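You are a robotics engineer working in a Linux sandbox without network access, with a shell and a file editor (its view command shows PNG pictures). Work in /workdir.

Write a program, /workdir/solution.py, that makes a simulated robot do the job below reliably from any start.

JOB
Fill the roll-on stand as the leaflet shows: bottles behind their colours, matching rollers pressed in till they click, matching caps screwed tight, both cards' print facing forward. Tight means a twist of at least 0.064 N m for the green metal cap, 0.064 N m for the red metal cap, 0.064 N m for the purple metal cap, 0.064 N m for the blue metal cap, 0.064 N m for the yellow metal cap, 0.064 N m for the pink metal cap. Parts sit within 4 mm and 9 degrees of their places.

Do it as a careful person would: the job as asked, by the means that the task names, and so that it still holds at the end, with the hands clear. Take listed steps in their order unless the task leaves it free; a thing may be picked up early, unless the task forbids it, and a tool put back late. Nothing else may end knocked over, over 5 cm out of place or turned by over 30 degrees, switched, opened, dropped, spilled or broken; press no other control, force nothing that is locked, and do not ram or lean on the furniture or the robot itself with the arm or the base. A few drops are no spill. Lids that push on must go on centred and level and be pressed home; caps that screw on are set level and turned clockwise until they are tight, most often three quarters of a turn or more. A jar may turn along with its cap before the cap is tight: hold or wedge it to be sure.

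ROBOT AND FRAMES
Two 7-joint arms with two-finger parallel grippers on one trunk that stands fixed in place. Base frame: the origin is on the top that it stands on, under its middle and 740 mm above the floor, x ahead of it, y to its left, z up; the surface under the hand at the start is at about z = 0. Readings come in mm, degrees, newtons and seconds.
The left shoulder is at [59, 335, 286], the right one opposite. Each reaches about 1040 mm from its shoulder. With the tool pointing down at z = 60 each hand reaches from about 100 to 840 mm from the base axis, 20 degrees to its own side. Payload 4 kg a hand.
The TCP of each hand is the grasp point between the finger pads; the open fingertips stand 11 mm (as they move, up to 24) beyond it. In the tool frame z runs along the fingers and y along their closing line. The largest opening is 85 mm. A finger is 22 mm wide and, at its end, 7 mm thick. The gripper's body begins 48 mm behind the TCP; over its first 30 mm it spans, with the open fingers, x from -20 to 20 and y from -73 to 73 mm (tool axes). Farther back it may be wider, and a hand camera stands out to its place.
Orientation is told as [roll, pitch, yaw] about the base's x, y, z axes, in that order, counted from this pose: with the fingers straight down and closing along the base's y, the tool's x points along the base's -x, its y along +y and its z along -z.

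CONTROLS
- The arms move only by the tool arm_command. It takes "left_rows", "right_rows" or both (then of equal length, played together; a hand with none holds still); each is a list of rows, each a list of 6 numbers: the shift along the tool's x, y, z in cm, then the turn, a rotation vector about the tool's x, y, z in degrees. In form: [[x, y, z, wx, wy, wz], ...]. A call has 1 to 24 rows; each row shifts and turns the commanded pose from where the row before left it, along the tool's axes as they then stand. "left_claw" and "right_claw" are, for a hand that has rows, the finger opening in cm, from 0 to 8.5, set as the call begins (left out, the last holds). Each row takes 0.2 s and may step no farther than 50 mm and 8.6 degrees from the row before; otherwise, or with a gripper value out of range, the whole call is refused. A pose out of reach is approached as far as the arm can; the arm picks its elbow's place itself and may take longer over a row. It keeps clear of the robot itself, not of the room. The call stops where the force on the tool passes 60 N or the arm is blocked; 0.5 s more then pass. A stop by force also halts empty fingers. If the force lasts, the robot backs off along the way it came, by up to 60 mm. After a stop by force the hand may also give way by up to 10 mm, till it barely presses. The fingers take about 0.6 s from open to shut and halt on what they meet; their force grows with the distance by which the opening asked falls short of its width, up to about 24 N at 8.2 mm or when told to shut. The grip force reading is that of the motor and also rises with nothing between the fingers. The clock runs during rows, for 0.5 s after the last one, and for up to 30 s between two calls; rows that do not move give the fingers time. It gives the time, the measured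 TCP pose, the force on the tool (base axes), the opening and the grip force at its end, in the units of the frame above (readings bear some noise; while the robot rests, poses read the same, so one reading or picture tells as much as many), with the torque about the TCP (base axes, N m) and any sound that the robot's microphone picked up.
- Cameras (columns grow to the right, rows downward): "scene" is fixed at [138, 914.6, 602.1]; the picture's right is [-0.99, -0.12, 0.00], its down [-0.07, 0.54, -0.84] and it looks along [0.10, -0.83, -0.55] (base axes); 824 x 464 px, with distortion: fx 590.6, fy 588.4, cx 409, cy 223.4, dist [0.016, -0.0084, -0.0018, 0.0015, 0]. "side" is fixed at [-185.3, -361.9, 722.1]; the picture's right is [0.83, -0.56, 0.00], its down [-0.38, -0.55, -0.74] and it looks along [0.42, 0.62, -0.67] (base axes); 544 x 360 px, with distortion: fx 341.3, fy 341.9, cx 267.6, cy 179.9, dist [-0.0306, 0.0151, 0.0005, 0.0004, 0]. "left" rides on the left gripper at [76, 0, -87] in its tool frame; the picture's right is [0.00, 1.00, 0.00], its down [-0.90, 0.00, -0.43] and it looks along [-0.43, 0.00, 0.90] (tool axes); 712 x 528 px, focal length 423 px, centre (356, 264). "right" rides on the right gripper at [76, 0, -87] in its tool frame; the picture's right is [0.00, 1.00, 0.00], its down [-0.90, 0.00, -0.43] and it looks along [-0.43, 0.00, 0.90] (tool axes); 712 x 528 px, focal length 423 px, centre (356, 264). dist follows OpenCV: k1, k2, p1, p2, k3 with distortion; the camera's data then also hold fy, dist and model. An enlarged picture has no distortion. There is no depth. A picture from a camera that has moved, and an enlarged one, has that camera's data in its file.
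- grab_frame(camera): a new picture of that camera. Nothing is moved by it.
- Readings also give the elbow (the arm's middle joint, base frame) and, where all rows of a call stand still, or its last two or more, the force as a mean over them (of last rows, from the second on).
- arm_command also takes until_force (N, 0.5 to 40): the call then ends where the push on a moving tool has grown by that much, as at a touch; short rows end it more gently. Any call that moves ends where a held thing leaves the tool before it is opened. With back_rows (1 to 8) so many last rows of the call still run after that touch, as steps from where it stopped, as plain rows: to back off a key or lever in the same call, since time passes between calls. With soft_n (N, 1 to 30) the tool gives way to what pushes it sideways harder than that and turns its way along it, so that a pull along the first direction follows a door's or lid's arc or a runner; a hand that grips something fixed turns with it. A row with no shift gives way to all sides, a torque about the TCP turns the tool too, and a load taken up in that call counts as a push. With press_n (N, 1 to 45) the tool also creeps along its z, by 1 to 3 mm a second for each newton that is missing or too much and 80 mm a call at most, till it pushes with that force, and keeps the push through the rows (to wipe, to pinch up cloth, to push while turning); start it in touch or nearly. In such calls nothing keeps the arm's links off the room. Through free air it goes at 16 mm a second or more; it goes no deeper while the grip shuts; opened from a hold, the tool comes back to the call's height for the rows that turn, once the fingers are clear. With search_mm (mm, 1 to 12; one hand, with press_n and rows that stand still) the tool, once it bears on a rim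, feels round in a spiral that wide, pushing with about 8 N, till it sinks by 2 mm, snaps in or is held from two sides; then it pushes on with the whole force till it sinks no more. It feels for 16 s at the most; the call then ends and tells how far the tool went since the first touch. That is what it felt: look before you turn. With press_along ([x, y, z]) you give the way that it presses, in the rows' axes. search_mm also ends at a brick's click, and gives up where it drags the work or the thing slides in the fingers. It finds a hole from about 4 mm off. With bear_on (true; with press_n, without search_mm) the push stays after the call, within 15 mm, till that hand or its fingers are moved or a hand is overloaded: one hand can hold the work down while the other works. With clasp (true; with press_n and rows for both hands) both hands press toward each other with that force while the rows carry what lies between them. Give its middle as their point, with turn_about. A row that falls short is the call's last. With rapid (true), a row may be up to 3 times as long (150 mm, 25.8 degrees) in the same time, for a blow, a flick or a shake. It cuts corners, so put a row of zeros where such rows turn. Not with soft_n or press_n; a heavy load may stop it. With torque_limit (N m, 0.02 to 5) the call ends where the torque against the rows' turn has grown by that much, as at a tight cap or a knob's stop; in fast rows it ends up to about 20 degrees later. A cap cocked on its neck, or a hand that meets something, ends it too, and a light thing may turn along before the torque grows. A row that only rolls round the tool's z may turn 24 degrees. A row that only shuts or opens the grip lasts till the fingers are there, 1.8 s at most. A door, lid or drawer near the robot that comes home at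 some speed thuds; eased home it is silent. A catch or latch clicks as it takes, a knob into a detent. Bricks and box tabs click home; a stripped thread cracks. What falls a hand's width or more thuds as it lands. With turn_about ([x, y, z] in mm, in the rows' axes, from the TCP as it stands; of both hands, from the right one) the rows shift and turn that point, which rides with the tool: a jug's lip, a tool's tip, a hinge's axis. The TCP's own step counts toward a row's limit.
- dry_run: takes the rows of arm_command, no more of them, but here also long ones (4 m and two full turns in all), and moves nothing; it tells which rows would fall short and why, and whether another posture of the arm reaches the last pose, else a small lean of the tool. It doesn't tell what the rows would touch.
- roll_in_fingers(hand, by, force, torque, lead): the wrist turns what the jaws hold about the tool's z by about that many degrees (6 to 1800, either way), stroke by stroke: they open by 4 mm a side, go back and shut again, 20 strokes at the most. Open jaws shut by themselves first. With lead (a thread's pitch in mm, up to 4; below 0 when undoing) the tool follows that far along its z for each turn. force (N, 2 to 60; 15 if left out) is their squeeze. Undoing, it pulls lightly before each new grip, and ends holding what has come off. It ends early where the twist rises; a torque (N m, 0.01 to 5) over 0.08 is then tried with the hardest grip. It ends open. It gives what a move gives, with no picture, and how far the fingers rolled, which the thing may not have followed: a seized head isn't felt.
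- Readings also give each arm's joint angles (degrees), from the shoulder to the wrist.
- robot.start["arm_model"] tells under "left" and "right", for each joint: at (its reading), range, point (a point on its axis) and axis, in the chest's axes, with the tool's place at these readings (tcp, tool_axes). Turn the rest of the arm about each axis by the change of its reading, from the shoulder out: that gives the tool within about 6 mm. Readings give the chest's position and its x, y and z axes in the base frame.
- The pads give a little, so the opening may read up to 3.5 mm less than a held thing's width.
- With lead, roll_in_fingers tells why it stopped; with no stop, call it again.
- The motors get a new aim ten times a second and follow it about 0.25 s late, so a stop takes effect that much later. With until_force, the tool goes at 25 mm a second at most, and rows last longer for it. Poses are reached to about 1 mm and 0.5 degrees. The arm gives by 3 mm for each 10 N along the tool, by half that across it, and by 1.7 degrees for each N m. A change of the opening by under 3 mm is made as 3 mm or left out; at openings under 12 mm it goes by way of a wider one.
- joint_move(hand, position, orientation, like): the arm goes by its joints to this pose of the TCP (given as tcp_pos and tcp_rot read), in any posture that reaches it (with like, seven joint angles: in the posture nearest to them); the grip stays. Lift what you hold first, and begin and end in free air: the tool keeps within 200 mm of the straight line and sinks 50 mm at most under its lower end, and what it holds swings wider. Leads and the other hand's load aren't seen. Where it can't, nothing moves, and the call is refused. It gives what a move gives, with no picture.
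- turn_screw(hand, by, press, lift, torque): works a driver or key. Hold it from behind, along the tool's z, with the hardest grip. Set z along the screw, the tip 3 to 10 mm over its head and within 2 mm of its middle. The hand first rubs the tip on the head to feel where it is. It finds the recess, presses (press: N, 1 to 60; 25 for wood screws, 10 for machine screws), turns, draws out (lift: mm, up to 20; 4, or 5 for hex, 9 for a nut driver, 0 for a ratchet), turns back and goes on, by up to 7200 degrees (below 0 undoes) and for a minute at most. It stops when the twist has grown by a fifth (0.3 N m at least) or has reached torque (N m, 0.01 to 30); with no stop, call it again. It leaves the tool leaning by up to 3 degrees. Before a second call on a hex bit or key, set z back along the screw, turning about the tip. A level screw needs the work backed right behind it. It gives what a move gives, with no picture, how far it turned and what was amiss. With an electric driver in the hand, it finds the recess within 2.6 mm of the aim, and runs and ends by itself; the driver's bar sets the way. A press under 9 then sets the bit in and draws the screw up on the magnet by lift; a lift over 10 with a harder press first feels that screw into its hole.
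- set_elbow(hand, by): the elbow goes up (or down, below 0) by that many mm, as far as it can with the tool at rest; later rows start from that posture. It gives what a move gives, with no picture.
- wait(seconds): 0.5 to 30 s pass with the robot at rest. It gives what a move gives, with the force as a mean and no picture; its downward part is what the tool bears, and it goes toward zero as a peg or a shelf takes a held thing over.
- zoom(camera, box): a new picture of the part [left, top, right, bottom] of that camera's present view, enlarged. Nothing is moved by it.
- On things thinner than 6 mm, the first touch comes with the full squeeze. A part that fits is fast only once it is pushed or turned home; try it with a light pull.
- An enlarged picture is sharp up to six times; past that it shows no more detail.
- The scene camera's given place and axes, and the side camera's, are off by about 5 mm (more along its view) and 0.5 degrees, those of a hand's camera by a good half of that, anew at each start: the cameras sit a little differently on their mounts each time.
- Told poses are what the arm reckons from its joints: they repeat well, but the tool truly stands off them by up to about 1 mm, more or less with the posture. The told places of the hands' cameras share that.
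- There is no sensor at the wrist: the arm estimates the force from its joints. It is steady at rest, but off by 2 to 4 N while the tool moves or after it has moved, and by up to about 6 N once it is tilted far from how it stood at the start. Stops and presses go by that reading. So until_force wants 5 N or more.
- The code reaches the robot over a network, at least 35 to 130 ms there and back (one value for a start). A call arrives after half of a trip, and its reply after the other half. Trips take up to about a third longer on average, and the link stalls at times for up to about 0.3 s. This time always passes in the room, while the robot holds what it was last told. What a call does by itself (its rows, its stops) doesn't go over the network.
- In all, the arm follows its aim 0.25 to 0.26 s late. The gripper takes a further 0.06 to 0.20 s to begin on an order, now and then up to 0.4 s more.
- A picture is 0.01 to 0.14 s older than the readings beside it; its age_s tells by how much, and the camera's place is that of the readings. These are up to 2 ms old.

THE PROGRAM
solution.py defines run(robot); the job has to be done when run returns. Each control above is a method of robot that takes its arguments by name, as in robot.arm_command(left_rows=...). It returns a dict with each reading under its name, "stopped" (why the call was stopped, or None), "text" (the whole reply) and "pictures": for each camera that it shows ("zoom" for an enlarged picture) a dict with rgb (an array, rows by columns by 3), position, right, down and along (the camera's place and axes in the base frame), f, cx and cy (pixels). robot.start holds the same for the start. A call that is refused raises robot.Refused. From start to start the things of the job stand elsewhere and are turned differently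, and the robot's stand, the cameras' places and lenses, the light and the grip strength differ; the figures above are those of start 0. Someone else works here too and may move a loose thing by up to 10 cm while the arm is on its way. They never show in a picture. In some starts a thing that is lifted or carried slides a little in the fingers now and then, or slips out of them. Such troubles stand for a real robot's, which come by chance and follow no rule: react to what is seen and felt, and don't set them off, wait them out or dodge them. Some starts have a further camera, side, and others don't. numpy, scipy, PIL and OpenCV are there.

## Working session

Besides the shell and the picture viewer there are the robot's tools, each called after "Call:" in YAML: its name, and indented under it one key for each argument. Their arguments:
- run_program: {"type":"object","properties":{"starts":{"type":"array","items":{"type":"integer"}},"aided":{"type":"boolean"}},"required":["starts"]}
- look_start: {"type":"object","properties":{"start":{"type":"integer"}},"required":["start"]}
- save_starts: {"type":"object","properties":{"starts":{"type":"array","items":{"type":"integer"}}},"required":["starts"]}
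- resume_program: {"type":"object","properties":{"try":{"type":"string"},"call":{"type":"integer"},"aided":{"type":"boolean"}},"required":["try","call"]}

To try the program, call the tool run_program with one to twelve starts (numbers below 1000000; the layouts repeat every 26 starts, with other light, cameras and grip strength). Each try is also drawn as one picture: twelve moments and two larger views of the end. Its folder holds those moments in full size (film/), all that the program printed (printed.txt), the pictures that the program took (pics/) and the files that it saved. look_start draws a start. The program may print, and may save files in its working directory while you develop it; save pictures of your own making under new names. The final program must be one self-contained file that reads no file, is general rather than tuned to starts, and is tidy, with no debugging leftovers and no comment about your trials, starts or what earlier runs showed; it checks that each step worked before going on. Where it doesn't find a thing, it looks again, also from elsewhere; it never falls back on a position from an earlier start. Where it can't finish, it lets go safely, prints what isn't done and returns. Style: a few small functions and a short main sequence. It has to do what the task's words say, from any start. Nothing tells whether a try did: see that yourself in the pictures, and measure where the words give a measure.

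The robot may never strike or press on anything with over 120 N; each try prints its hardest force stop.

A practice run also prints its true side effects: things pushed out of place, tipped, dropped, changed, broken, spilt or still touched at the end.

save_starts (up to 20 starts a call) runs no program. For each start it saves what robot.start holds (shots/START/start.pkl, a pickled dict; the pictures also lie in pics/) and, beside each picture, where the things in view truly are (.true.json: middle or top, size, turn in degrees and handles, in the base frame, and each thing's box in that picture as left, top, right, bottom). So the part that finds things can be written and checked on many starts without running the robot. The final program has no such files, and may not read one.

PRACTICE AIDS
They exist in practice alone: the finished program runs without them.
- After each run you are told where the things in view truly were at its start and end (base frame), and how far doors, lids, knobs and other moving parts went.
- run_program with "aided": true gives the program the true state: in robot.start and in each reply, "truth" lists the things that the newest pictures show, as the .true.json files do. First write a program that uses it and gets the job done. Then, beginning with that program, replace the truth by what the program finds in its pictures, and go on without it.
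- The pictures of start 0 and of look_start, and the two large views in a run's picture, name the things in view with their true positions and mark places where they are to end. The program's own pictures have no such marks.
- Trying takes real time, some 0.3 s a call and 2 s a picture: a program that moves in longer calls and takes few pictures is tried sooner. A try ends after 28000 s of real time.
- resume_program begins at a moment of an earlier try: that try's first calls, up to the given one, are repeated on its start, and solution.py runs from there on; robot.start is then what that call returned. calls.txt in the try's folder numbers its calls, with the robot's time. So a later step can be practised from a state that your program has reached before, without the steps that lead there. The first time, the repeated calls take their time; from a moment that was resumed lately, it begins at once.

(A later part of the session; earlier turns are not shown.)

```bash
cd /workdir && cat src/g_job.py src/h_steps.py dev/s3.py dev/hooks.py
```

```text
# ---------------------------------------------------------------- picking and placing

HOVER = 45.0
HOPS = [(0, 0), (1, 0), (-1, 0), (0, 1), (0, -1), (2, 0), (-2, 0), (1, 1), (-1, -1), (1, -1), (-1, 1), (3, 0), (-3, 0)]


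class Handler(Scene):
    """Takes things up and sets them down."""

    def cost_at(self, arm, hand, opening, solids):
        """How awkward it is to come straight down to a pose and work there; infinite if it can't be."""
        if abs(hand[2, 1]) > 0.2 or hand[2, 2] > -0.5 or arm.elbow_for(hand) is None:
            return np.inf
        _, radius, _, *lean, spin = arm.posture(hand)
        room = abs(spin) < 165 and min(self.clearance(arm, above(hand, h), opening, solids) for h in (0, 20, HOVER))
        return 60 / room + max(abs(spin) - 120, 0) / 2 + max(radius - 620, 0) / 5 + norm(lean) / 6 if room > 1.5 else np.inf

    def stances(self, arm, thing, grip, poses, spare):
        """The hand poses that hold the thing by a grip at one of the poses, each with its cost."""
        stacked = [t for t in self.things if t.base is self.stand and t.colours == thing.colours and thing.kind in (ROLLER, CAP)]
        solids = self.solids(thing, *stacked)
        hands = [pose @ turn(z=a) @ grip for pose in poses for a in thing.kind.turns]
        costs = [self.cost_at(arm, hand, thing.kind.width + spare, solids) for hand in hands]
        return [(cost, hand) for cost, hand in zip(costs, hands) if cost < np.inf]

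    def plans(self, thing, goals):
        """Ways to take the thing and bring it to one of the goals, the best first."""
        plans = []
        for arm, grip in product(self.ready, thing.kind.grips):
            picks = self.stances(arm, thing, grip, [thing.pose], 14)
            puts = self.stances(arm, thing, grip, goals, 9) if picks else []
            now, ways = arm.posture(), []
            for (a, pick, first), (b, put, second) in product(*([(c, h, arm.posture(h)) for c, h in s] for s in (picks, puts))):
                ways.append((a + b + (arm.effort(now, first) + arm.effort(first, second)) / 3, arm, pick, put))
            plans += sorted(ways, key=lambda plan: plan[0])[:40:13]
        return sorted(plans, key=lambda plan: plan[0])

    def resting_places(self, thing):
        """Free places on the table from which the thing can be brought to its seat, the nearest first."""
        useful = [(arm, grip) for arm, grip in product(self.ready, thing.kind.grips)
                  if self.stances(arm, thing, grip, [self.seat(thing)], 9)]
        spots, solids = apply(self.leaflet.pose, grid(range(-300, 401, 35), range(-480, -40, 35), (10,))), self.solids(thing)
        spots = sorted((s for s in spots if gap(balls([s], 0), solids) > 42), key=lambda s: norm(s - thing.last_seen))
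        poses = (place(x, y, height, yaw, pitch) for x, y, _ in spots
                 for (height, pitch), yaw in product(thing.kind.rests, range(0, 360, 45)) if pitch or not yaw)
        good = (p for p in poses if any(cost < 22 for arm, grip in useful for cost, _ in self.stances(arm, thing, grip, [p], 14)))
        return list(islice(good, 30))

    def seat(self, thing):
        """Where the thing is to go: a roller and a cap go where their bottle has come to stand."""
        if thing.kind in (ROLLER, CAP):
            bottle = self.bottles[COLOURS.index(thing.colours[0])]
            return self.stand.pose @ shift(*bottle.local[:2, 3], thing.seat[2, 3])
        return self.stand.pose @ thing.seat

    def approach(self, thing, goals):
        """Brings a hand over the thing, such that it can go on to one of the goals."""
        for cost, arm, pick, put in self.plans(thing, goals)[:12]:
            hover, load = above(pick, HOVER), thing.solid(inv(pick) @ thing.pose)
            onward = self.route(arm, above(put, HOVER), thing.kind.width, self.solids(thing), load, hover)
            if onward and self.travel(arm, hover, thing.kind.width + 14, [pick, hover] + onward + [put]):
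                note('plan', thing.name, arm.side, round(cost), arm.posture(pick), arm.posture(put))
                return arm, inv(thing.pose) @ pick
        return None, None

    def take(self, arm, thing, grip):
        """Grips the thing from where the hand hovers and lifts it; gives its pose in the hand, or None."""
        planned = thing.pose
        if not self.check(arm, thing.base or thing) or norm(rotation_vector(inv(planned) @ thing.pose)) > 25:
            return None
        pick = thing.pose @ grip
        if self.cost_at(arm, pick, thing.kind.width + 12, self.solids(thing)) == np.inf:
            return None
        if not (arm.move([above(pick, HOVER), above(pick, 12)]) and arm.move([pick])):
            return None
        arm.settle(pick)
        error = inv(arm.pose) @ pick
        arm.grip(0)
        held = shift(error[0, 3], 0, error[2, 3]) @ turn(y=rotation_vector(error)[1]) @ inv(grip)
        note('took', thing.name, error[:3, 3], rotation_vector(error), arm.opening)
        if not holds(arm, thing):
            arm.grip(thing.kind.width + 14)
            arm.move([above(pick, HOVER)])
            return None
        thing.put(None)
        arm.load = thing.solid(held)
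        arm.move([above(pick, HOVER)])
        return held

    def in_hand(self, arm, thing, held):
        """The thing's pose in the hand, taken anew from a picture if it has slid in the fingers."""
        if not thing.colours:
            return held
        view = arm.picture(apply(arm.pose @ held, thing.kind.pieces), 14)

        def slid(x):
            return nudged(held, (x[0], 0, x[1]), turn(y=x[2]))

        x, (share,) = fit(lambda x, view: view.outline(thing.kind, arm.pose @ slid(x)), thing.colours,
                          np.zeros(3), (1, 1, 2), [view])
        note('in hand', thing.name, x, round(share, 2), round(view.share(view.outline(thing.kind, arm.pose @ held), thing.colours, 0.4), 2))
        return held

    def bring(self, arm, thing, held, goals):
        """Carries the thing over one of the goals; gives the turn that it has there, or None."""
        now = arm.posture()
        options = [(cost + arm.effort(now, arm.posture(hand)) / 3, hand, goal) for goal in goals
                   for cost, hand in self.stances(arm, thing, inv(held), [goal], 9)]
        for _, hand, goal in sorted(options, key=lambda option: option[0])[:8]:
            if not holds(arm, thing):
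                break
            if self.travel(arm, above(hand, max(thing.kind.depth + 14, 25)), then=[hand]):
                return goal, inv(goal) @ hand @ held
        return None, None

    def lower(self, arm, hand, depth):
        """Feels its way down the last stretch to a pose; gives how far above it the hand is held up."""
        arm.move([above(hand, depth + 4)])
        arm.settle(above(hand, depth + 4))
        free = arm.pose[2, 3] - arm.aim[2, 3]
        for height in np.r_[depth - 0.5:depth - 5:-2, depth - 7.5:0:-3.5, -0.5:-9:-2]:
            if height < arm.aim[2, 3] - hand[2, 3] - 0.9:
                if not arm.play([above(hand, height)]) or arm.pose[2, 3] - arm.aim[2, 3] - free > 1.7:
                    break
        note('lowered to', round(arm.pose[2, 3] - hand[2, 3], 1), 'aim', round(arm.aim[2, 3] - hand[2, 3], 1))
        return arm.pose[2, 3] - hand[2, 3]

    def let_go(self, arm, thing):
        arm.load = NO_BALLS
        arm.play([above(arm.aim, arm.pose[2, 3] - arm.aim[2, 3])], thing.kind.width + 9, rest=2)
        arm.move([above(arm.aim, HOVER)])

    def insert(self, arm, thing, held):
        """Carries the thing to its seat and sets it in, feeling round for the opening if need be."""
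        for _ in range(3):
            goal, turned = self.bring(arm, thing, held, [self.seat(thing)])
            if goal is None:
                return False
            held = self.in_hand(arm, thing, held)
            if self.check_stand(arm):
                break
            if not self.look_for(self.stand, self.stand.last_seen):
                return False
        else:
            return False
        hand = self.seat(thing) @ turned @ inv(held)
        across = np.cross(hand[:3, 1], UP)
        for x, y in HOPS:
            height = self.lower(arm, shift(*0.8 * (x * across + y * hand[:3, 1])) @ hand, thing.kind.depth)
            if not holds(arm, thing):
                return False
            if height < (3 if thing.kind in (ROLLER, CAP) else 10):
                thing.put(self.seat(thing), self.stand)
                self.let_go(arm, thing)
                return True
            arm.move([above(arm.aim, hand[2, 3] + thing.kind.depth + 4 - arm.aim[2, 3])])
        return False

    def set_down(self, arm, thing, held, goals):
        """Puts what the hand holds at one of the goals, or takes note that it has been lost."""
        goal, turned = self.bring(arm, thing, held, goals) if holds(arm, thing) else (None, None)
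        if goal is not None:
            self.lower(arm, goal @ turned @ inv(held), 3)
        thing.last_seen = arm.pose[:3, 3]
        thing.put(goal)
        self.let_go(arm, thing)

    def deliver(self, thing):
        """Brings a thing to its seat, by way of a better place on the table if need be."""
        for _ in range(8):
            if not self.inspect(thing.base or thing):
                return False
            goals = [self.seat(thing)]
            arm, grip = self.approach(thing, goals)
            direct = arm is not None
            if not direct:
                goals = self.resting_places(thing)
                arm, grip = self.approach(thing, goals)
            held = self.take(arm, thing, grip) if arm else None
            if held is not None:
                if direct and self.insert(arm, thing, held):
                    return True
                self.set_down(arm, thing, held, self.resting_places(thing) if direct else goals)
        return False


def holds(arm, thing):
    return abs(arm.opening - thing.kind.width) < min(thing.kind.width - 0.9, 3)


# ---------------------------------------------------------------- pressing and screwing

PITCH = 2.0 / 360
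PRESS = 6.5


class Job(Handler):
    """The steps of the job."""

    def swings(self, thing, height, opening):
        """Ways to work over a seated part: an arm, its tilt and a clear run of falling yaws."""
        x, y = self.seat(thing)[:2, 3]
        solids = self.solids(*(t for t in self.things if t.base is self.stand and t.colours == thing.colours))
        found = []
        for arm, tilt in product(self.ready, (0, 10, -10, 20, -20)):
            yaws = bearing(arm.shoulder - (x, y, 0)) + np.arange(150, -151, -10)
            clear = [self.cost_at(arm, place(x, y, height, yaw, tilt) @ DOWN, opening, solids) < 40 for yaw in yaws]
            runs = [[yaw for yaw, _ in run] for ok, run in groupby(zip(yaws, clear), lambda pair: pair[1]) if ok]
            far = norm((arm.pose[:2, 3] - (x, y))) / 100
            found += [(len(run) - abs(tilt) - far, arm, tilt, run) for run in runs if len(run) > 4]
        return [way[1:] for way in sorted(found, key=lambda way: -way[0])]

    def over(self, thing, height, yaw, tilt):
        return above(shift(*self.seat(thing)[:2, 3]), height + self.stand.pose[2, 3]) @ place(0, 0, 0, yaw, tilt) @ DOWN

    def press(self, roller):
        """Presses a roller home with the shut fingertips."""
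        for arm, tilt, yaws in self.swings(roller, 88, 0)[:6]:
            yaw = min(yaws[2:-2], key=lambda yaw: arm.effort(arm.posture(), arm.posture(self.over(roller, 90, yaw, tilt))))
            if self.travel(arm, self.over(roller, 115, yaw, tilt), 0, [self.over(roller, 75, yaw, tilt)]):
                if not self.check_stand(arm):
                    self.look_for(self.stand, self.stand.last_seen)
                    continue
                hand = self.over(roller, 94, yaw, tilt)
                arm.move([hand])
                arm.play([hand], rest=9, press_n=21, press_along=(-UP @ hand[:3, :3]).round(3).tolist())
                clicked, height = "snap" in arm.text, arm.pose[2, 3] - self.stand.pose[2, 3]
                note('pressed', roller.name, clicked, round(height, 1))
                arm.play([above(hand, 30)])
                arm.aim = arm.pose
                if clicked or abs(height - 88) < 1:
                    roller.put(above(roller.pose, -2), self.stand)
                    return True
        return False

    def bear_down(self, arm):
        """Presses the held cap down; gives how far the aim then lies below the hand."""
        start, forces = arm.aim, []
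        for depth in (1.5, 3.5):
            arm.play([above(start, -depth)], rest=2)
            forces.append(arm.push)
        return PRESS / np.clip(abs(forces[1] - forces[0]) / 2, 1.1, 3.3)

    def screw(self, cap):
        """Turns a cap clockwise, stroke by stroke, until the pressing fingers slip on it."""
        for arm, tilt, yaws in self.swings(cap, 80, 28)[:6]:
            stroke = [self.over(cap, 80, yaw, tilt) for yaw in yaws]
            if self.travel(arm, above(stroke[0], 35), 28, stroke):
                break
        else:
            return False
        note('screw', cap.name, arm.side, tilt, len(yaws))
        turned, slips, depth = 0, 0, None
        while turned < 1500:
            if not self.check_stand(arm):
                return False
            hand = self.over(cap, 84 - min(turned, 720) * PITCH, yaws[0], tilt)
            arm.move([hand])
            arm.settle(hand)
            arm.grip(0)
            if not holds(arm, cap):
                self.let_go(arm, cap)
                return False
            depth = depth or self.bear_down(arm)
            arm.play([above(hand, -depth)], rest=1)
            note('depth', round(depth, 1))
            yaw = yaws[0]
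            while yaw > yaws[-1] + 5 and slips < 2:
                step, height = min(max(660 - turned, 21), yaw - yaws[-1]), arm.pose[2, 3]
                start = above(arm.aim, height - depth - arm.aim[2, 3])
                arm.play([nudged(start, -a * PITCH * UP, turn(z=-a)) for a in np.linspace(0, step, int(step / 20) + 2)[1:]])
                turned, yaw = turned + step, yaw - step
                sunk = height - step * PITCH - arm.pose[2, 3]
                slips = slips + 1 if sunk > min(0.9, depth / 3) else 0
                note('turned', turned, 'sunk', round(sunk, 1))
                if turned > 700:
                    self.check_stand(arm)
            arm.play([above(arm.aim, arm.pose[2, 3] - arm.aim[2, 3])])
            arm.grip(28)
            if slips >= 2:
                arm.move([above(arm.aim, HOVER)])
                cap.put(above(cap.pose, -4), self.stand)
                return True
            arm.move([self.over(cap, 88, a, tilt) for a in np.linspace(yaw, yaws[0], int((yaws[0] - yaw) / 20) + 2)])
        return False

    def measure_bottles(self):
        """Takes from two sides how each bottle stands in its pocket; gives those that aren't there."""
        views, bottles = [], [bottle for bottle in self.bottles if bottle.base is self.stand]
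        for side in (55, 125):
            arm = self.face(self.stand.points(), 260, slant=25, side=bearing(self.stand.pose[:3, 0]) + side, through=self.things)
            if arm and self.check_stand(arm):
                view = arm.picture(self.stand.points(), 16)
                view.told = inv(self.stand.pose) @ view.told
                views.append(view)
        for bottle in bottles if views else ():
            bottle.local, shares = refit(bottle, bottle.seat, views, (0.5, 0.5, 0.3, 2), (2.5, 1.2))
            note('bottle', bottle.name, (bottle.local - bottle.seat)[:3, 3], rotation_vector(bottle.local)[2].round(1), shares.round(2).tolist())


def run(robot):
    job=Job(robot)
    try:
        if not job.survey(): return
        import pickle
        pickle.dump(dict(poses={t.name:t.pose for t in job.things},off={a.side:a.camera.offset for a in job.arms},slip={a.side:a.slip for a in job.arms}),open('found.pkl','wb'))
        bad=[]
        def do(step,t):
            note('=====',step.__name__,t.name)
            if t.colours and any(t.colours[0] in b for b in bad) and t.kind is not PRICE: return
            if not step(t): bad.append(step.__name__+' '+t.name)
        for t in job.bottles: do(job.deliver,t)
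        job.measure_bottles()
        for t in job.rollers: do(job.deliver,t)
        for t in job.rollers: do(job.press,t)
        for t in job.caps: do(job.deliver,t); do(job.screw,t)
        for t in job.cards: do(job.deliver,t)
        print('bad',bad)
        a=job.face(job.stand.points(),330,slant=45,side=bearing(-job.stand.pose[:3,1]),through=job.things)
        if a: a.picture(job.stand.points(),70)
    except Exception:
        import traceback; print(traceback.format_exc()[-900:])


import time as _t, pickle as _pk
np.set_printoptions(precision=1, suppress=True, linewidth=200)
class _Spy:
    def __init__(s, robot): s.r=robot; s.start=robot.start; s.t=0; s.log=open('log.txt','w'); s.truth={}
    def __getattr__(s, name):
        def call(**k):
            t=_t.time(); r=getattr(s.r,name)(**k); s.t=r.get('time',s.t)
            side=k.get('hand') or ('left' if 'left_rows' in k else 'right')
            extra=[l[:260] for l in r['text'].split('\n') if not l.startswith(('left_','right_','chest','time','left joints','right joints'))]
            if name in('zoom','grab_frame'): line=f"{k}"
            elif name=='dry_run': line=side[0]+' '+r['text'][:200]
            else: line=f"{side[0]} n{len(k.get(side+'_rows',[]))} p{np.array(r[side+'_tcp_pos'])} r{np.array(r[side+'_tcp_rot']).round()} F{r[side+'_contact_force'][2]} w{r[side+'_opening']} J{np.array(r[side+'_joint angles']).round()} { {a:b for a,b in k.items() if 'rows' not in a} or ''} {extra or ''}"
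            s.log.write(f"[{s.t:.1f}] {name[:5]} {line}\n"); s.log.flush()
            for x in r.get('truth') or []: s.truth[x['name']]=x
            return r
        return call
_run=run
def run(robot):
    global SPY
    SPY=_Spy(robot); t=_t.time(); c=_t.process_time()
    try: _run(SPY)
    finally: print('real',round(_t.time()-t),'cpu',round(_t.process_time()-c))
def note(*a):
    SPY.log.write('   # '+' '.join(map(str,a))+'\n'); SPY.log.flush()
```

View /workdir/start0/pics/000_scene.png

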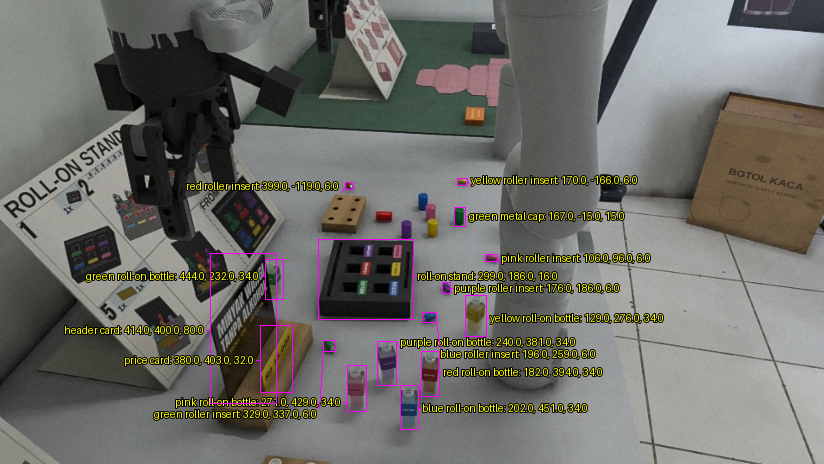

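Call:
run_program:
  starts: [0,6]
  aided: true

```text
start 0: the program ran to its end; ended at 1150 s after 993 calls; force stops 0; side effects: none; picture: runs/027_start0/film.png
truly, at the start (base frame, mm): roll-on stand middle [299.0, 186.0, 16.0], turned -85.0 degrees; green roll-on bottle middle [444.0, 232.0, 34.0], turned -99.0 degrees; red roll-on bottle middle [182.0, 394.0, 34.0], turned -90.0 degrees; purple roll-on bottle middle [240.0, 381.0, 34.0], turned -67.0 degrees; blue roll-on bottle middle [202.0, 451.0, 34.0], turned -83.0 degrees; yellow roll-on bottle middle [129.0, 276.0, 34.0], turned -122.0 degrees; pink roll-on bottle middle [271.0, 429.0, 34.0], turned -86.0 degrees; header card middle [414.0, 400.0, 80.0], turned -95.0 degrees; price card middle [380.0, 403.0, 32.0], turned -95.0 degrees; green roller insert middle [329.0, 337.0, 6.0], turned -130.0 degrees; red roller insert middle [399.0, -119.0, 6.0], turned -135.0 degrees; purple roller insert middle [176.0, 186.0, 6.0], turned 22.0 degrees; blue roller insert middle [196.0, 259.0, 6.0], turned 119.0 degrees; yellow roller insert middle [170.0, -166.0, 6.0], turned 79.0 degrees; pink roller insert middle [106.0, 96.0, 6.0], turned 86.0 degrees; green metal cap middle [167.0, -15.0, 15.0], turned -94.0 degrees
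truly, at the end (base frame, mm): roll-on stand middle [298.0, 190.0, 16.0], turned -90.0 degrees; green roll-on bottle middle [324.0, 238.0, 42.0], turned -94.0 degrees; red roll-on bottle middle [324.0, 190.0, 42.0], turned 176.0 degrees; purple roll-on bottle middle [324.0, 143.0, 42.0], turned -4.0 degrees; blue roll-on bottle middle [276.0, 238.0, 42.0], turned -89.0 degrees; yellow roll-on bottle middle [276.0, 190.0, 42.0], turned -94.0 degrees; pink roll-on bottle middle [276.0, 142.0, 42.0], turned 176.0 degrees; header card middle [351.0, 191.0, 83.0], turned -90.0 degrees; price card middle [379.0, 403.0, 32.0], turned -95.0 degrees; green roller insert middle [324.0, 238.0, 78.0], turned -2.0 degrees; red roller insert middle [324.0, 190.0, 78.0], turned -143.0 degrees; purple roller insert middle [324.0, 143.0, 78.0], turned -141.0 degrees; blue roller insert middle [169.0, 233.0, 6.0], turned 88.0 degrees; yellow roller insert middle [276.0, 190.0, 78.0], turned 104.0 degrees; pink roller insert middle [276.0, 142.0, 78.0], turned 82.0 degrees; green metal cap middle [324.0, 238.0, 80.0], turned -146.0 degrees
bad ['deliver blue roller', 'deliver price card']
real 1400 cpu 76

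start 6: the program ran to its end; ended at 1314 s after 1100 calls; force stops 0; side effects: none; picture: runs/027_start6/film.png
truly, at the start (base frame, mm): roll-on stand middle [265.0, 99.0, 16.0], turned -46.0 degrees; green roll-on bottle middle [304.0, 226.0, 34.0], turned -104.0 degrees; red roll-on bottle middle [547.0, 279.0, 34.0], turned -105.0 degrees; purple roll-on bottle middle [301.0, 338.0, 34.0], turned -126.0 degrees; blue roll-on bottle middle [402.0, 211.0, 34.0], turned -127.0 degrees; yellow roll-on bottle middle [227.0, 299.0, 34.0], turned -98.0 degrees; pink roll-on bottle middle [377.0, 163.0, 34.0], turned -61.0 degrees; header card middle [498.0, 141.0, 80.0], turned -118.0 degrees; price card middle [468.0, 157.0, 32.0], turned -118.0 degrees; green roller insert middle [68.0, 134.0, 6.0], turned 2.0 degrees; red roller insert middle [277.0, -72.0, 6.0], turned 36.0 degrees; purple roller insert middle [296.0, -35.0, 6.0], turned -99.0 degrees; blue roller insert middle [388.0, 29.0, 6.0], turned -138.0 degrees; yellow roller insert middle [340.0, 252.0, 6.0], turned 148.0 degrees; pink roller insert middle [356.0, -21.0, 6.0], turned -44.0 degrees; green metal cap middle [-3.0, 127.0, 15.0], turned -172.0 degrees
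truly, at the end (base frame, mm): roll-on stand middle [312.0, 233.0, 16.0], turned 143.0 degrees; green roll-on bottle middle [335.0, 184.0, 42.0], turned 51.0 degrees; red roll-on bottle middle [295.0, 212.0, 42.0], turned -37.0 degrees; purple roll-on bottle middle [259.0, 242.0, 42.0], turned 53.0 degrees; blue roll-on bottle middle [363.0, 223.0, 42.0], turned 53.0 degrees; yellow roll-on bottle middle [324.0, 251.0, 42.0], turned 54.0 degrees; pink roll-on bottle middle [286.0, 280.0, 42.0], turned 143.0 degrees; header card middle [283.0, 184.0, 95.0], turned 143.0 degrees; price card middle [348.0, 281.0, 35.0], turned 143.0 degrees; green roller insert middle [335.0, 184.0, 78.0], turned -107.0 degrees; red roller insert middle [295.0, 212.0, 78.0], turned -50.0 degrees; purple roller insert middle [259.0, 242.0, 78.0], turned -53.0 degrees; blue roller insert middle [363.0, 223.0, 78.0], turned 27.0 degrees; yellow roller insert middle [413.0, 210.0, 6.0], turned -178.0 degrees; pink roller insert middle [356.0, -21.0, 6.0], turned -44.0 degrees; green metal cap middle [335.0, 184.0, 80.0], turned -9.0 degrees
bad ['deliver yellow roller', 'deliver pink roller', 'screw red cap', 'screw purple cap', 'deliver blue cap']
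real 1586 cpu 172
```

View /workdir/runs/027_start0/film.png

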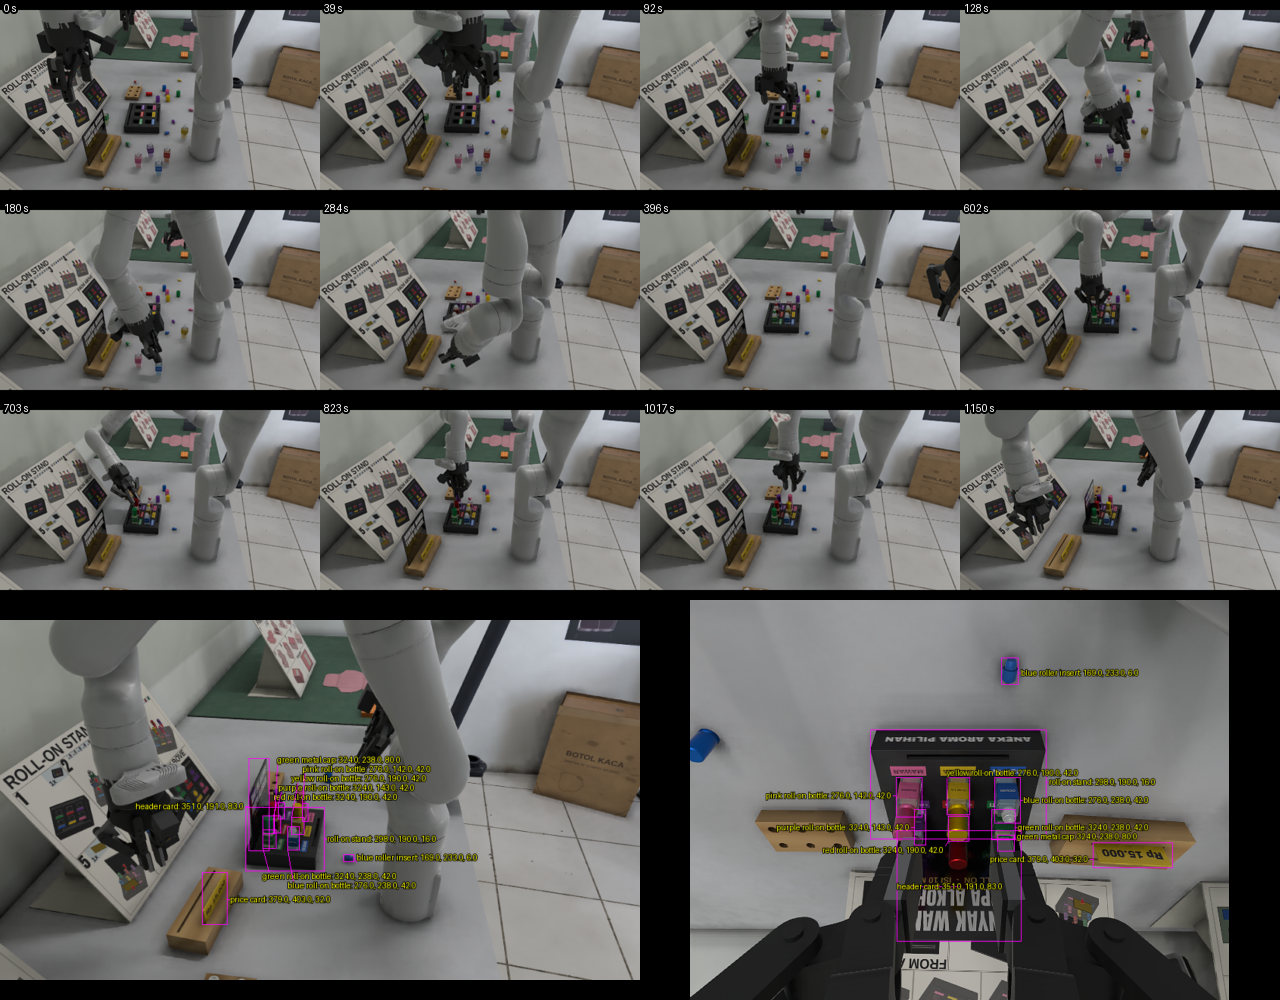

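```bash
cd /workdir/runs/027_start0 && grep '#' log.txt | cut -c1-150 | head -150
```

```text
   # locate card holder [(0.86, [399.0, 400.0]), (0.04, [121.0, 262.0])]
   # calibrate right [2.32, 0.44, 0.02, 1.49, -0.57, 1.39, 0.37, -0.01, -0.08] [0.0, 0.1, 0.0, 0.1, 0.0, -0.0, -0.0, 0.1, 0.0, -0.1, -0.1, 0.0, 0.1, -
   # calibrate left [-0.72, -1.25, 0.04, 1.77, -0.06, 3.61, 0.35, -0.08, -0.08] [-0.1, 0.1, 0.1, -0.0, -0.1, -0.0, -0.2, 0.1, -0.0, 0.0, -0.2, -0.0, 0
   # locate wood rack [(0.58, [384.0, -5.0]), (0.04, [393.0, 327.0]), (0.04, [308.0, 551.0])]
   # locate wood rack [(0.7, [383.0, -5.0]), (0.04, [393.0, 327.0]), (0.04, [308.0, 551.0])]
   # locate wood rack [(0.77, [383.0, -5.0]), (0.04, [393.0, 327.0]), (0.04, [308.0, 551.0])]
   # locate green bottle [(1.1, [444.0, 233.0]), (0.46, [166.0, -21.0]), (0.41, [463.0, 210.0])]
   # locate red bottle [(0.53, [182.0, 395.0]), (0.4, [314.0, -6.0]), (0.38, [164.0, 402.0])]
   # locate red bottle [(1.04, [182.0, 395.0]), (0.4, [314.0, -6.0]), (0.38, [164.0, 402.0])]
   # locate purple bottle [(0.87, [239.0, 382.0]), (0.41, [220.0, 382.0]), (0.33, [253.0, 38.0])]
   # locate blue bottle [(1.09, [201.0, 452.0]), (0.41, [182.0, 469.0]), (0.38, [240.0, -65.0])]
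   # locate yellow bottle [(1.03, [128.0, 276.0]), (0.5, [226.0, 41.0]), (0.44, [212.0, 25.0])]
   # locate pink bottle [(1.15, [270.0, 430.0]), (0.44, [275.0, 423.0]), (0.38, [222.0, -26.0])]
   # locate green roller [(1.0, [330.0, 337.0]), (0.4, [445.0, 234.0]), (0.19, [170.0, -15.0])]
   # locate red roller [(0.68, [401.0, -120.0]), (0.25, [147.0, 416.0]), (0.25, [151.0, 414.0])]
   # locate red roller [(0.87, [401.0, -120.0]), (0.25, [147.0, 416.0]), (0.25, [151.0, 414.0])]
   # locate purple roller [(1.02, [175.0, 189.0]), (0.4, [241.0, 382.0]), (0.29, [263.0, 45.0])]
   # locate blue roller [(1.03, [195.0, 259.0]), (0.19, [192.0, 472.0]), (0.17, [247.0, -58.0])]
   # locate yellow roller [(0.53, [170.0, -165.0]), (0.34, [126.0, 269.0]), (0.19, [482.0, 398.0])]
   # locate yellow roller [(1.06, [170.0, -165.0]), (0.34, [126.0, 269.0]), (0.19, [482.0, 398.0])]
   # locate pink roller [(1.15, [106.0, 97.0]), (0.21, [270.0, 431.0]), (0.17, [223.0, -19.0])]
   # locate green cap [(1.12, [168.0, -14.0]), (0.78, [163.0, -16.0]), (0.74, [165.0, -17.0])]
   # locate red cap [(1.21, [307.0, -6.0]), (0.44, [313.0, -5.0]), (0.34, [173.0, 412.0])]
   # locate purple cap [(1.06, [259.0, 42.0]), (0.8, [259.0, 43.0]), (0.48, [165.0, 185.0])]
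   # locate blue cap [(1.06, [240.0, -58.0]), (0.76, [238.0, -62.0]), (0.35, [192.0, 263.0])]
   # locate yellow cap [(1.04, [213.0, 32.0]), (0.46, [210.0, 29.0]), (0.38, [166.0, -175.0])]
   # locate pink cap [(1.06, [222.0, -20.0]), (0.7, [218.0, -24.0]), (0.46, [106.0, 86.0])]
   # ===== deliver green bottle
   # check green bottle [444.8 232.9  33.7] [0.3 0.3 0. ] [0.  0.  0.4] 1.0
   # plan green bottle left 9 [-14.2 396.9  38.2   0.   -0.  -85.7] [-19.6 277.9  46.6   0.   -0.  -65.2]
   # check green bottle [444.6 233.   33.8] [-0.2  0.1  0.1] [0.  0.  0.2] 1.0
   # took green bottle [ 0.1 -0.5  0.5] [ 0.1  0.  -0.2] 20.0
   # in hand green bottle [-0.2  0.5 -0.4] 0.67 0.5
   # stand [ 0.  -0.1  0.4 -0.1] 0.78
   # lowered to -0.2 aim -2.5
   # ===== deliver red bottle
   # check red bottle [181.6 395.4  33.6] [0.  0.2 0.1] [ 0.   0.  -0.1] 1.0
   # plan red bottle left 26 [ 15.  244.   38.1   0.4  20.  -16.1] [-42.7 375.8  46.4  19.9   1.8 -42.2]
   # check red bottle [181.7 394.5  33.7] [ 0.1 -0.9  0.1] [0.  0.  1.9] 1.0
   # took red bottle [ 0.2 -0.1 -0.8] [ 0.2 -0.1  0.1] 20.0
   # in hand red bottle [ 0.3  0.6 -0.5] 0.71 0.25
   # stand [ 0.8 -0.3  0.7 -0.1] 0.8
   # lowered to 0.7 aim -2.5
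   # ===== deliver purple bottle
   # check purple bottle [240.2 382.8  33.6] [1.1 0.3 0.1] [0.  0.  0.6] 1.0
   # plan purple bottle left 27 [ 18.9 301.3  38.1  -7.9  18.4   4.2] [-16.2 271.9  46.7 -19.9  -1.7 111.2]
   # check purple bottle [238.9 381.7  33.7] [-1.3 -1.1  0.1] [ 0.   0.  -1.1] 1.0
   # took purple bottle [ 0.  -0.4  0.1] [-0. -0. -0.] 20.4
   # in hand purple bottle [ 0.5  0.9 -0.4] 0.92 0.21
   # stand [-0.1 -0.5  0.  -0.3] 0.55
   # lowered to 0.4 aim -2.5
   # ===== deliver blue bottle
   # check blue bottle [201.8 451.6  33.6] [ 0.3 -0.8  0. ] [ 0.   0.  -0.1] 0.75
   # plan blue bottle left 19 [ 28.  288.8  38.1  -2.5  19.8 -20.9] [-15.1 340.5  46.   -1.6  19.9  19.8]
   # check blue bottle [201.7 451.7  33.7] [-0.1  0.   0.1] [ 0.  0. -2.] 1.0
   # took blue bottle [-0.3  0.3  0. ] [-0.2 -0.  -0.3] 20.4
   # in hand blue bottle [-0.2  0.4  0.5] 0.71 0.58
   # stand [-0.1  0.9  0.2  0.3] 0.72
   # lowered to -0.4 aim -2.5
   # ===== deliver yellow bottle
   # check yellow bottle [128.1 276.   33.6] [ 0.3 -0.4 -0. ] [ 0.   0.  -0.9] 0.67
   # plan yellow bottle right 25 [  73.2  570.2   38.1   10.6   17.  -105. ] [ 57.6 621.1  46.2  -1.7  19.9 -52.6]
   # check yellow bottle [128.1 276.1  33.7] [-0.   0.1  0.1] [0.  0.  1.6] 1.0
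   # took yellow bottle [0.3 0.3 0.7] [-0.1 -0.2 -0. ] 20.0
   # in hand yellow bottle [-0.8 -0.1  1.2] 1.0 0.33
   # stand [ 0.6 -0.2  0.4 -0.2] 0.67
   # lowered to -1.1 aim -4.5
   # ===== deliver pink bottle
   # check pink bottle [270.5 429.2  33.9] [ 0.3 -0.8  0. ] [0.  0.  0.1] 0.83
   # plan pink bottle left 25 [ 46.4 294.4  38.4 -20.   -1.3  47.3] [-28.6 384.   46.4  -1.7  19.9  33.4]
   # check pink bottle [270.7 428.7  34. ] [ 0.2 -0.5  0.1] [0.  0.  2.6] 0.92
   # took pink bottle [ 0.1 -0.4 -0.1] [ 0.1  0.  -0.2] 20.0
   # in hand pink bottle [-0.3  0.   0.7] 0.96 0.75
   # stand [0.1 0.6 0.4 0.1] 0.61
   # lowered to -0.0 aim -2.5
   # stand [0.  0.3 0.3 0.1] 0.7
   # stand [-0.  -0.2 -0.   0. ] 0.65
   # bottle green bottle [-0.2  0.2 -0. ] 0.4 [0.62, 1.0]
   # bottle red bottle [ 0.2  0.2 -0.1] 0.3 [0.88, 0.62]
   # bottle purple bottle [-0.2 -0.1 -0. ] -1.1 [0.0, 0.21]
   # bottle blue bottle [ 0.1  0.  -0.1] -0.7 [0.58, 1.0]
   # bottle yellow bottle [-0.6 -0.2 -0.1] -2.0 [0.54, 0.21]
   # bottle pink bottle [-0.1  0.1  0.1] 0.3 [1.0, 0.58]
   # ===== deliver green roller
   # ends [np.float64(0.42), np.float64(0.15)]
   # check green roller [329.1 337.7   6.3] [-1.4  1.2 -0. ] [117.  136.8   0. ] 1.0
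   # plan green roller left 27 [  1.9 267.7   1.4  -0.   -0.  -42.9] [ 25.  250.3   1.2   0.   -0.  -70. ]
   # ends [np.float64(0.3), np.float64(0.4)]
   # check green roller [329.1 337.9   6.1] [ 0.   0.2 -0.2] [-0. -0. -1.] 0.96
   # took green roller [ 0.3 -0.3  0.4] [-0.2  0.1  0.1] 12.6
   # lowered to -0.3 aim -2.5
   # ends [np.float64(0.14), np.float64(0.45)]
   # check green roller [288.7 434.7   6.2] [0.4 0.4 0.1] [ 0.  -0.   0.8] 1.0
   # plan green roller left 31 [  68.3  253.8    7.6  -24.4  -25.1 -112.5] [ 37.1 300.1  77.  -54.8  -4.8  57.9]
   # ends [np.float64(0.16), np.float64(0.5)]
   # check green roller [288.6 434.2   6.3] [-0.1 -0.5  0.1] [ 0.  -0.   0.1] 1.0
   # took green roller [0.6 0.1 0. ] [ 0.  -0.   0.2] 12.6
   # in hand green roller [ 0.7  0.6 -0.4] 0.42 0.17
   # stand [-0.2 -0.4  0.2 -0.1] 0.35
   # lowered to -0.2 aim -2.5
   # ===== deliver red roller
   # ends [np.float64(0.49), np.float64(0.17)]
   # check red roller [ 399.9 -119.1    6.3] [-1.2  1.1  0.1] [128.5 126.    0. ] 1.0
   # plan red roller right 32 [  59.   400.6    7.7  -24.6  -24.9 -103.8] [ 35.6 587.1  77.2  35.4  42.1 -75.7]
   # ends [np.float64(0.2), np.float64(0.51)]
   # check red roller [ 399.6 -118.3    6.4] [-0.3  0.7  0.1] [ 0.  -0.   0.2] 1.0
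   # took red roller [-0.4  0.4  0.1] [ 0.1  0.3 -0. ] 12.6
   # in hand red roller [ 0.4 -0.2  0.3] 0.83 0.54
   # stand [ 1.3 -1.   1.8  0.1] 0.31
   # lowered to -2.1 aim -4.5
   # ===== deliver purple roller
   # ends [np.float64(0.49), np.float64(0.16)]
   # check purple roller [175.9 186.8   6.3] [ 0.6 -2.5  0. ] [169.9  59.4  -0. ] 1.0
   # plan purple roller right 38 [ 61.5 389.4   7.7  32.5  13.   50.4] [ 31.3 564.9  78.8  35.4  42.1 -71.3]
   # ends [np.float64(0.17), np.float64(0.54)]
   # check purple roller [176.4 186.3   6.4] [ 0.5 -0.5  0.1] [-0.   0.   0.5] 1.0
   # took purple roller [ 0.2  0.6 -0.2] [ 0.2  0.  -0.3] 12.6
   # in hand purple roller [ 0.2 -0.   0.4] 0.75 0.67
   # stand [ 0.2 -0.3  1.7  0.1] 0.35
   # lowered to -2.0 aim -4.5
   # ===== deliver blue roller
   # ends [np.float64(0.5), np.float64(0.09)]
   # check blue roller [196.6 259.8   6.3] [1.9 0.9 0. ] [  87.7 -157.2   -0. ] 1.0
   # plan blue roller right 15 [ 76.8 606.7   1.4  -0.    0.  -47.7] [ 78.9 573.2   1.2  -0.   -0.  -78.9]
   # ends [np.float64(0.2), np.float64(0.47)]
   # check blue roller [196.6 259.3   6.3] [-0.  -0.4 -0. ] [-0.   0.   0.6] 0.96
   # took blue roller [ 0.1 -0.1 -0.6] [0.  0.2 0. ] 12.6
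   # lowered to 0.2 aim -1.5
   # ends [np.float64(0.12), np.float64(0.46)]
   # check blue roller [169.1 232.9   6.2] [0.5 0.5 0.1] [-0.   0.  -2.2] 1.0
   # plan blue roller right 38 [ 61.9 630.2   7.6   1.3  35.  116. ] [ 96.  539.8  78.7   4.9 -54.8  89. ]
   # ends [np.float64(0.19), np.float64(0.52)]
   # check blue roller [169.7 232.9   6.3] [ 0.6 -0.   0.1] [ 0.  -0.   0.2] 1.0
   # ends [np.float64(0.16), np.float64(0.44)]
   # check blue roller [169.7 233.    6.3] [-0.   0.1  0.1] [-0.  -0.   0.6] 1.0
   # plan blue roller right 34 [ 61.9 632.9   7.7   0.9  35.  116.7] [ 96.  539.8  78.7   4.9 -54.8  89. ]
   # ends [np.float64(0.18), np.float64(0.53)]
   # check blue roller [169.5 232.9   6.4] [-0.2 -0.2  0.1] [-0.  -0.  -0.2] 1.0
   # ends [np.float64(0.16), np.float64(0.43)]
   # check blue roller [169.8 233.3   6.5] [0.3 0.4 0.1] [ 0.  -0.   0.2] 1.0
   # plan blue roller right 34 [ 61.9 633.3   7.9   0.8  35.  116.7] [ 96.  539.8  78.7   4.9 -54.8  89. ]
   # ends [np.float64(0.18), np.float64(0.53)]
   # check blue roller [169.6 232.9   6.6] [-0.2 -0.5  0.1] [-0.  -0.  -0.4] 1.0
   # ends [np.float64(0.15), np.float64(0.44)]
   # check blue roller [169.5 233.    6.6] [-0.   0.1  0.1] [-0.   0.   0.5] 1.0
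   # plan blue roller right 34 [ 61.9 633.1   8.1   0.8  35.  116.8] [ 96.  539.8  78.7   4.9 -54.8  89. ]
   # ends [np.float64(0.18), np.float64(0.52)]
   # check blue roller [169.6 232.8   6.7] [ 0.1 -0.1  0.1] [ 0.  -0.  -0.3] 1.0
   # ends [np.float64(0.16), np.float64(0.43)]
   # check blue roller [169.6 233.    6.8] [0.  0.1 0.1] [-0.   0.   0.2] 1.0
```

```bash
cd /workdir/runs/027_start0 && grep '#' log.txt | grep -v ends | cut -c1-130 | awk '/press green/{f=1} f' | awk '/screw green/{c++} {print}' | head -120
```

```text
   # ===== press green roller
   # stand [0.8 0.1 0.5 0.1] 0.91
   # pressed green roller True 87.3
   # ===== press red roller
   # stand [-0.1  0.2  0.6  0.1] 0.9
   # pressed red roller True 87.3
   # ===== press purple roller
   # stand [ 0.2 -0.   0.7  0. ] 0.91
   # pressed purple roller True 87.4
   # ===== press blue roller
   # ===== press yellow roller
   # stand [-0.4 -0.   0.8 -0.1] 0.76
   # pressed yellow roller True 87.2
   # ===== press pink roller
   # stand [ 0.3 -0.2  1.   0.1] 0.83
   # pressed pink roller True 86.8
   # ===== deliver green cap
   # check green cap [168.  -13.9  15.1] [ 0.3 -0.  -0. ] [0.  0.  1.4] 0.62
   # plan green cap right 11 [ 71.1 334.   12.1   0.   -0.  111. ] [ 65.  625.2  81.    0.   -0.   74.8]
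   # check green cap [167.7 -14.1  15.2] [-0.3 -0.2  0.1] [ 0.   0.  -0.2] 1.0
   # took green cap [-0.1  0.   0.1] [-0.1  0.2  0.2] 18.9
   # in hand green cap [-0.2  0.   0.6] 0.58 0.5
   # stand [ 0.1  0.2  0.2 -0. ] 0.87
   # lowered to 0.1 aim -2.5
   # ===== screw green cap
   # screw green cap right 0 31
   # stand [-0.1  0.3  0.3  0. ] 0.73
   # depth 4.5
   # turned 300.0 sunk 0.0
   # stand [-0.5  0.   0.2 -0. ] 0.7
   # depth 4.5
   # turned 600.0 sunk -0.2
   # stand [ 0.5 -0.1  0.3  0. ] 0.75
   # depth 4.5
   # turned 660.0 sunk 0.1
   # turned 681.0 sunk -0.0
   # turned 702.0 sunk 0.4
   # stand [-0.1  0.  -0.  -0.2] 0.45
   # turned 723.0 sunk 0.5
   # stand [ 0.2 -0.1 -0.1  0.2] 0.33
   # turned 744.0 sunk 0.2
   # stand [-0.4 -0.   0.1 -0.1] 0.25
   # turned 765.0 sunk 1.3
   # stand [ 0.1 -0.1  0.3 -0. ] 0.31
   # turned 786.0 sunk 0.5
   # stand [-0.3 -0.1  0.2  0.2] 0.24
   # turned 807.0 sunk 1.2
   # stand [-0.2 -0.4 -0.2  0.3] 0.36
   # turned 828.0 sunk 0.6
   # stand [-0.7  1.   0.2 -0.7] 0.4
   # turned 849.0 sunk 0.6
   # stand [-0.3  0.4  0.3 -0. ] 0.52
   # turned 870.0 sunk 1.1
   # stand [-0.4  1.5  0.3 -1.2] 0.47
   # turned 891.0 sunk 0.6
   # stand [ 0.1  0.   0.1 -0. ] 0.39
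   # turned 900.0 sunk 0.4
   # stand [-0.3  0.   0.  -0. ] 0.43
   # stand [ 0.3 -0.8  0.4 -0.7] 0.72
   # depth 4.5
   # turned 921.0 sunk 1.4
   # stand [ 0.1  0.   0.  -0.1] 0.85
   # turned 942.0 sunk 1.2
   # stand [ 0.1  0.   0.3 -0.1] 0.81
   # ===== deliver red cap
   # check red cap [308.8  -5.7   9.2] [ 1.8 -0.1 -0.1] [  16.1 -179.3   -0. ] 1.0
   # plan red cap right 53 [ 37.8 556.1   7.2  -3.1  34.9 147.2] [ 35.7 573.9  83.2  37.3  40.4 -78.5]
   # check red cap [308.6  -5.8   9.2] [-0.3 -0.1  0.1] [ 0. -0. -0.] 1.0
   # took red cap [ 0.2 -0.3  0.1] [-0.2  0.   0.2] 18.5
   # in hand red cap [ 0.4  0.1 -0.5] 0.88 0.58
   # stand [-0.4 -1.   1.4  0.3] 0.33
   # lowered to -0.4 aim -2.5
   # ===== screw red cap
   # screw red cap right 0 31
   # stand [-0.1  1.   0.5 -0.5] 0.82
   # depth 4.3
   # turned 300.0 sunk -0.2
   # stand [-0.2 -0.   0.5 -0. ] 0.79
   # depth 4.3
   # turned 600.0 sunk -0.2
   # stand [0.  0.1 0.4 0. ] 0.81
   # depth 4.3
   # turned 660.0 sunk 0.1
   # turned 681.0 sunk -0.0
   # turned 702.0 sunk 0.1
   # stand [ 0.3 -0.1  0.1 -0. ] 0.51
   # turned 723.0 sunk -0.1
   # stand [-0.1  0.1  0.2  0.1] 0.35
   # turned 744.0 sunk 1.1
   # stand [-0.1 -0.2  0.2  0. ] 0.34
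   # turned 765.0 sunk 1.0
   # stand [-0.4 -0.2  0.3 -0.1] 0.49
   # ===== deliver purple cap
   # check purple cap [258.8  42.4  15. ] [-0.1 -0.1 -0. ] [ 0.   0.  -4.9] 0.62
   # plan purple cap right 8 [ 61.9 422.1  12.    0.   -0.  -37.4] [ 60.4 541.8  80.3   0.   -0.  -13.4]
   # check purple cap [259.1  42.3  15.1] [ 0.3 -0.1  0.1] [0.  0.  0.3] 1.0
   # took purple cap [ 0.2 -0.3  0.2] [0.  0.  0.3] 18.9
   # in hand purple cap [-0.5 -0.4  0.9] 0.58 0.33
   # stand [-0.4  0.   0.1 -0.1] 0.54
   # lowered to -0.2 aim -2.5
   # ===== screw purple cap
   # screw purple cap right 0 31
   # stand [ 1.   0.4  0.6 -0. ] 0.81
   # depth 3.8
   # turned 300.0 sunk 0.0
   # stand [-0.2 -0.2  0.4  0. ] 0.78
   # depth 3.8
   # turned 600.0 sunk 0.0
   # stand [-0.1  0.3  0.5 -0. ] 0.78
   # depth 3.8
   # turned 660.0 sunk -0.0
   # turned 681.0 sunk -0.1
   # turned 702.0 sunk -0.0
   # stand [ 0.1 -0.3 -0.2  0.1] 0.38
   # turned 723.0 sunk -0.0
   # stand [-0.2  0.1  0.3  0. ] 0.41
   # turned 744.0 sunk 1.0
   # stand [-0.5 -0.1 -0.  -0.1] 0.4
   # turned 765.0 sunk 0.7
   # stand [ 0.  -0.1  0.1 -0.4] 0.45
```

```bash
cd /workdir/runs/027_start0 && grep -n '=====' log.txt | while IFS=: read n rest; do t=$(tail -n +$n log.txt | grep -m1 -o '^\[[0-9.]*\]'); echo "$n $t $rest"; done | awk '{printf "%s %s %s %s %s| ", $1,$2,$5,$6,$7}'; echo; tail -30 log.txt | cut -c1-220
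```

```text
127 [97.2] deliver green bottle| 162 [121.8] deliver red bottle| 199 [149.6] deliver purple bottle| 234 [175.3] deliver blue bottle| 269 [197.5] deliver yellow bottle| 309 [227.5] deliver pink bottle| 363 [261.0] deliver green roller| 423 [305.6] deliver red roller| 460 [334.4] deliver purple roller| 503 [380.5] deliver blue roller| 615 [464.0] deliver yellow roller| 649 [491.8] deliver pink roller| 684 [519.1] press green roller| 693 [528.2] press red roller| 702 [535.2] press purple roller| 712 [543.5] press blue roller| 713 [543.5] press yellow roller| 722 [550.5] press pink roller| 731 [557.4] deliver green cap| 765 [581.3] screw green cap| 871 [673.6] deliver red cap| 912 [707.4] screw red cap| 974 [780.1] deliver purple cap| 1009 [803.5] screw purple cap| 1087 [881.4] deliver blue cap| 1088 [881.4] screw blue cap| 1089 [881.4] deliver yellow cap| 1125 [905.6] screw yellow cap| 1203 [987.9] deliver pink cap| 1237 [1011.0] screw pink cap| 1322 [1094.7] deliver header card| 1359 [1127.6] deliver price card| 
   # check card holder [396.5 402.   -0.1] [ 0.1  0.1 -0.1] [0. 0. 0.] 0.98
[1131.7] dry_r l every row is in reach
[1133.0] arm_c l n2 p[446.6 443.1 166. ] r[  0.   0. -40.] F1.5 w10.7 J[ -21.   22.   -6.  107.    3.   50. -126.]  
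[1133.0] zoom {'camera': 'left', 'box': [28, 16, 458, 336]}
   # check card holder [396.4 401.8  -0.2] [-0.2 -0.1 -0.1] [ 0.  0. -0.] 1.0
[1133.0] dry_r l every row is in reach
[1134.4] arm_c l n2 p[446.6 443.2 166.1] r[  0.   0. -40.] F1.4 w10.7 J[ -21.   22.   -6.  107.    3.   50. -126.]  
[1134.4] zoom {'camera': 'left', 'box': [27, 16, 458, 335]}
   # check card holder [396.5 402.   -0.2] [ 0.1  0.1 -0. ] [ 0.  0. -0.] 0.98
[1134.4] dry_r l every row is in reach
[1135.8] arm_c l n2 p[446.2 444.2 165. ] r[  0.   0. -40.] F1.3 w10.7 J[ -21.   23.   -6.  107.    3.   50. -126.]  
[1135.8] zoom {'camera': 'left', 'box': [26, 18, 457, 338]}
   # check card holder [396.4 401.5  -0.2] [-0.1 -0.5 -0. ] [0.  0.  0.1] 0.98
[1135.8] dry_r l every row is in reach
[1137.2] arm_c l n2 p[446.5 443.  165. ] r[  0.   0. -40.] F1.3 w10.7 J[ -21.   23.   -6.  107.    3.   50. -126.]  
[1137.2] zoom {'camera': 'left', 'box': [26, 17, 458, 337]}
   # check card holder [396.4 401.7  -0.3] [-0.   0.2 -0. ] [ 0.  0. -0.] 1.0
[1137.2] dry_r l every row is in reach
[1138.6] arm_c l n2 p[446.6 443.2 165.2] r[ -0.   0. -40.] F2.1 w10.7 J[ -21.   23.   -6.  107.    3.   51. -126.]  
[1138.6] zoom {'camera': 'left', 'box': [28, 18, 459, 338]}
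   # check card holder [396.5 401.7  -0.2] [0.1 0.1 0. ] [0. 0. 0.] 0.98
[1138.6] dry_r l every row is in reach
[1139.9] arm_c l n2 p[446.6 443.3 165.4] r[ -0.   0. -40.] F2.1 w10.7 J[ -21.   23.   -6.  107.    3.   51. -126.]  
[1139.9] zoom {'camera': 'left', 'box': [28, 18, 459, 338]}
   # check card holder [396.5 401.7  -0.2] [-0. -0. -0.] [ 0.  0. -0.] 1.0
[1139.9] dry_r r every row is in reach
[1145.0] arm_c r n20 p[251.6 -58.5 280.7] r[  11.    6. -118.] F-1.4 w27.8 J[ 36.   2. -30. 111.  14.  62. -11.]  
[1148.7] arm_c r n16 p[149.9 190.9 212.8] r[ -0. -22.  -0.] F0.8 w27.8 J[ 69.  42. -45.  79.  50.  82.  59.]  
[1150.4] set_e r n0 p[150.1 190.7 213. ] r[ -0. -22.   0.] F-0.4 w27.8 J[ 82.  36. -19.  80.  35.  72.  70.] {'hand': 'right', 'by': 300} ['right hand out of reach, approached as far as the arm can: row 1']
[1150.4] zoom {'camera': 'right', 'box': [177, 110, 536, 377]}
```

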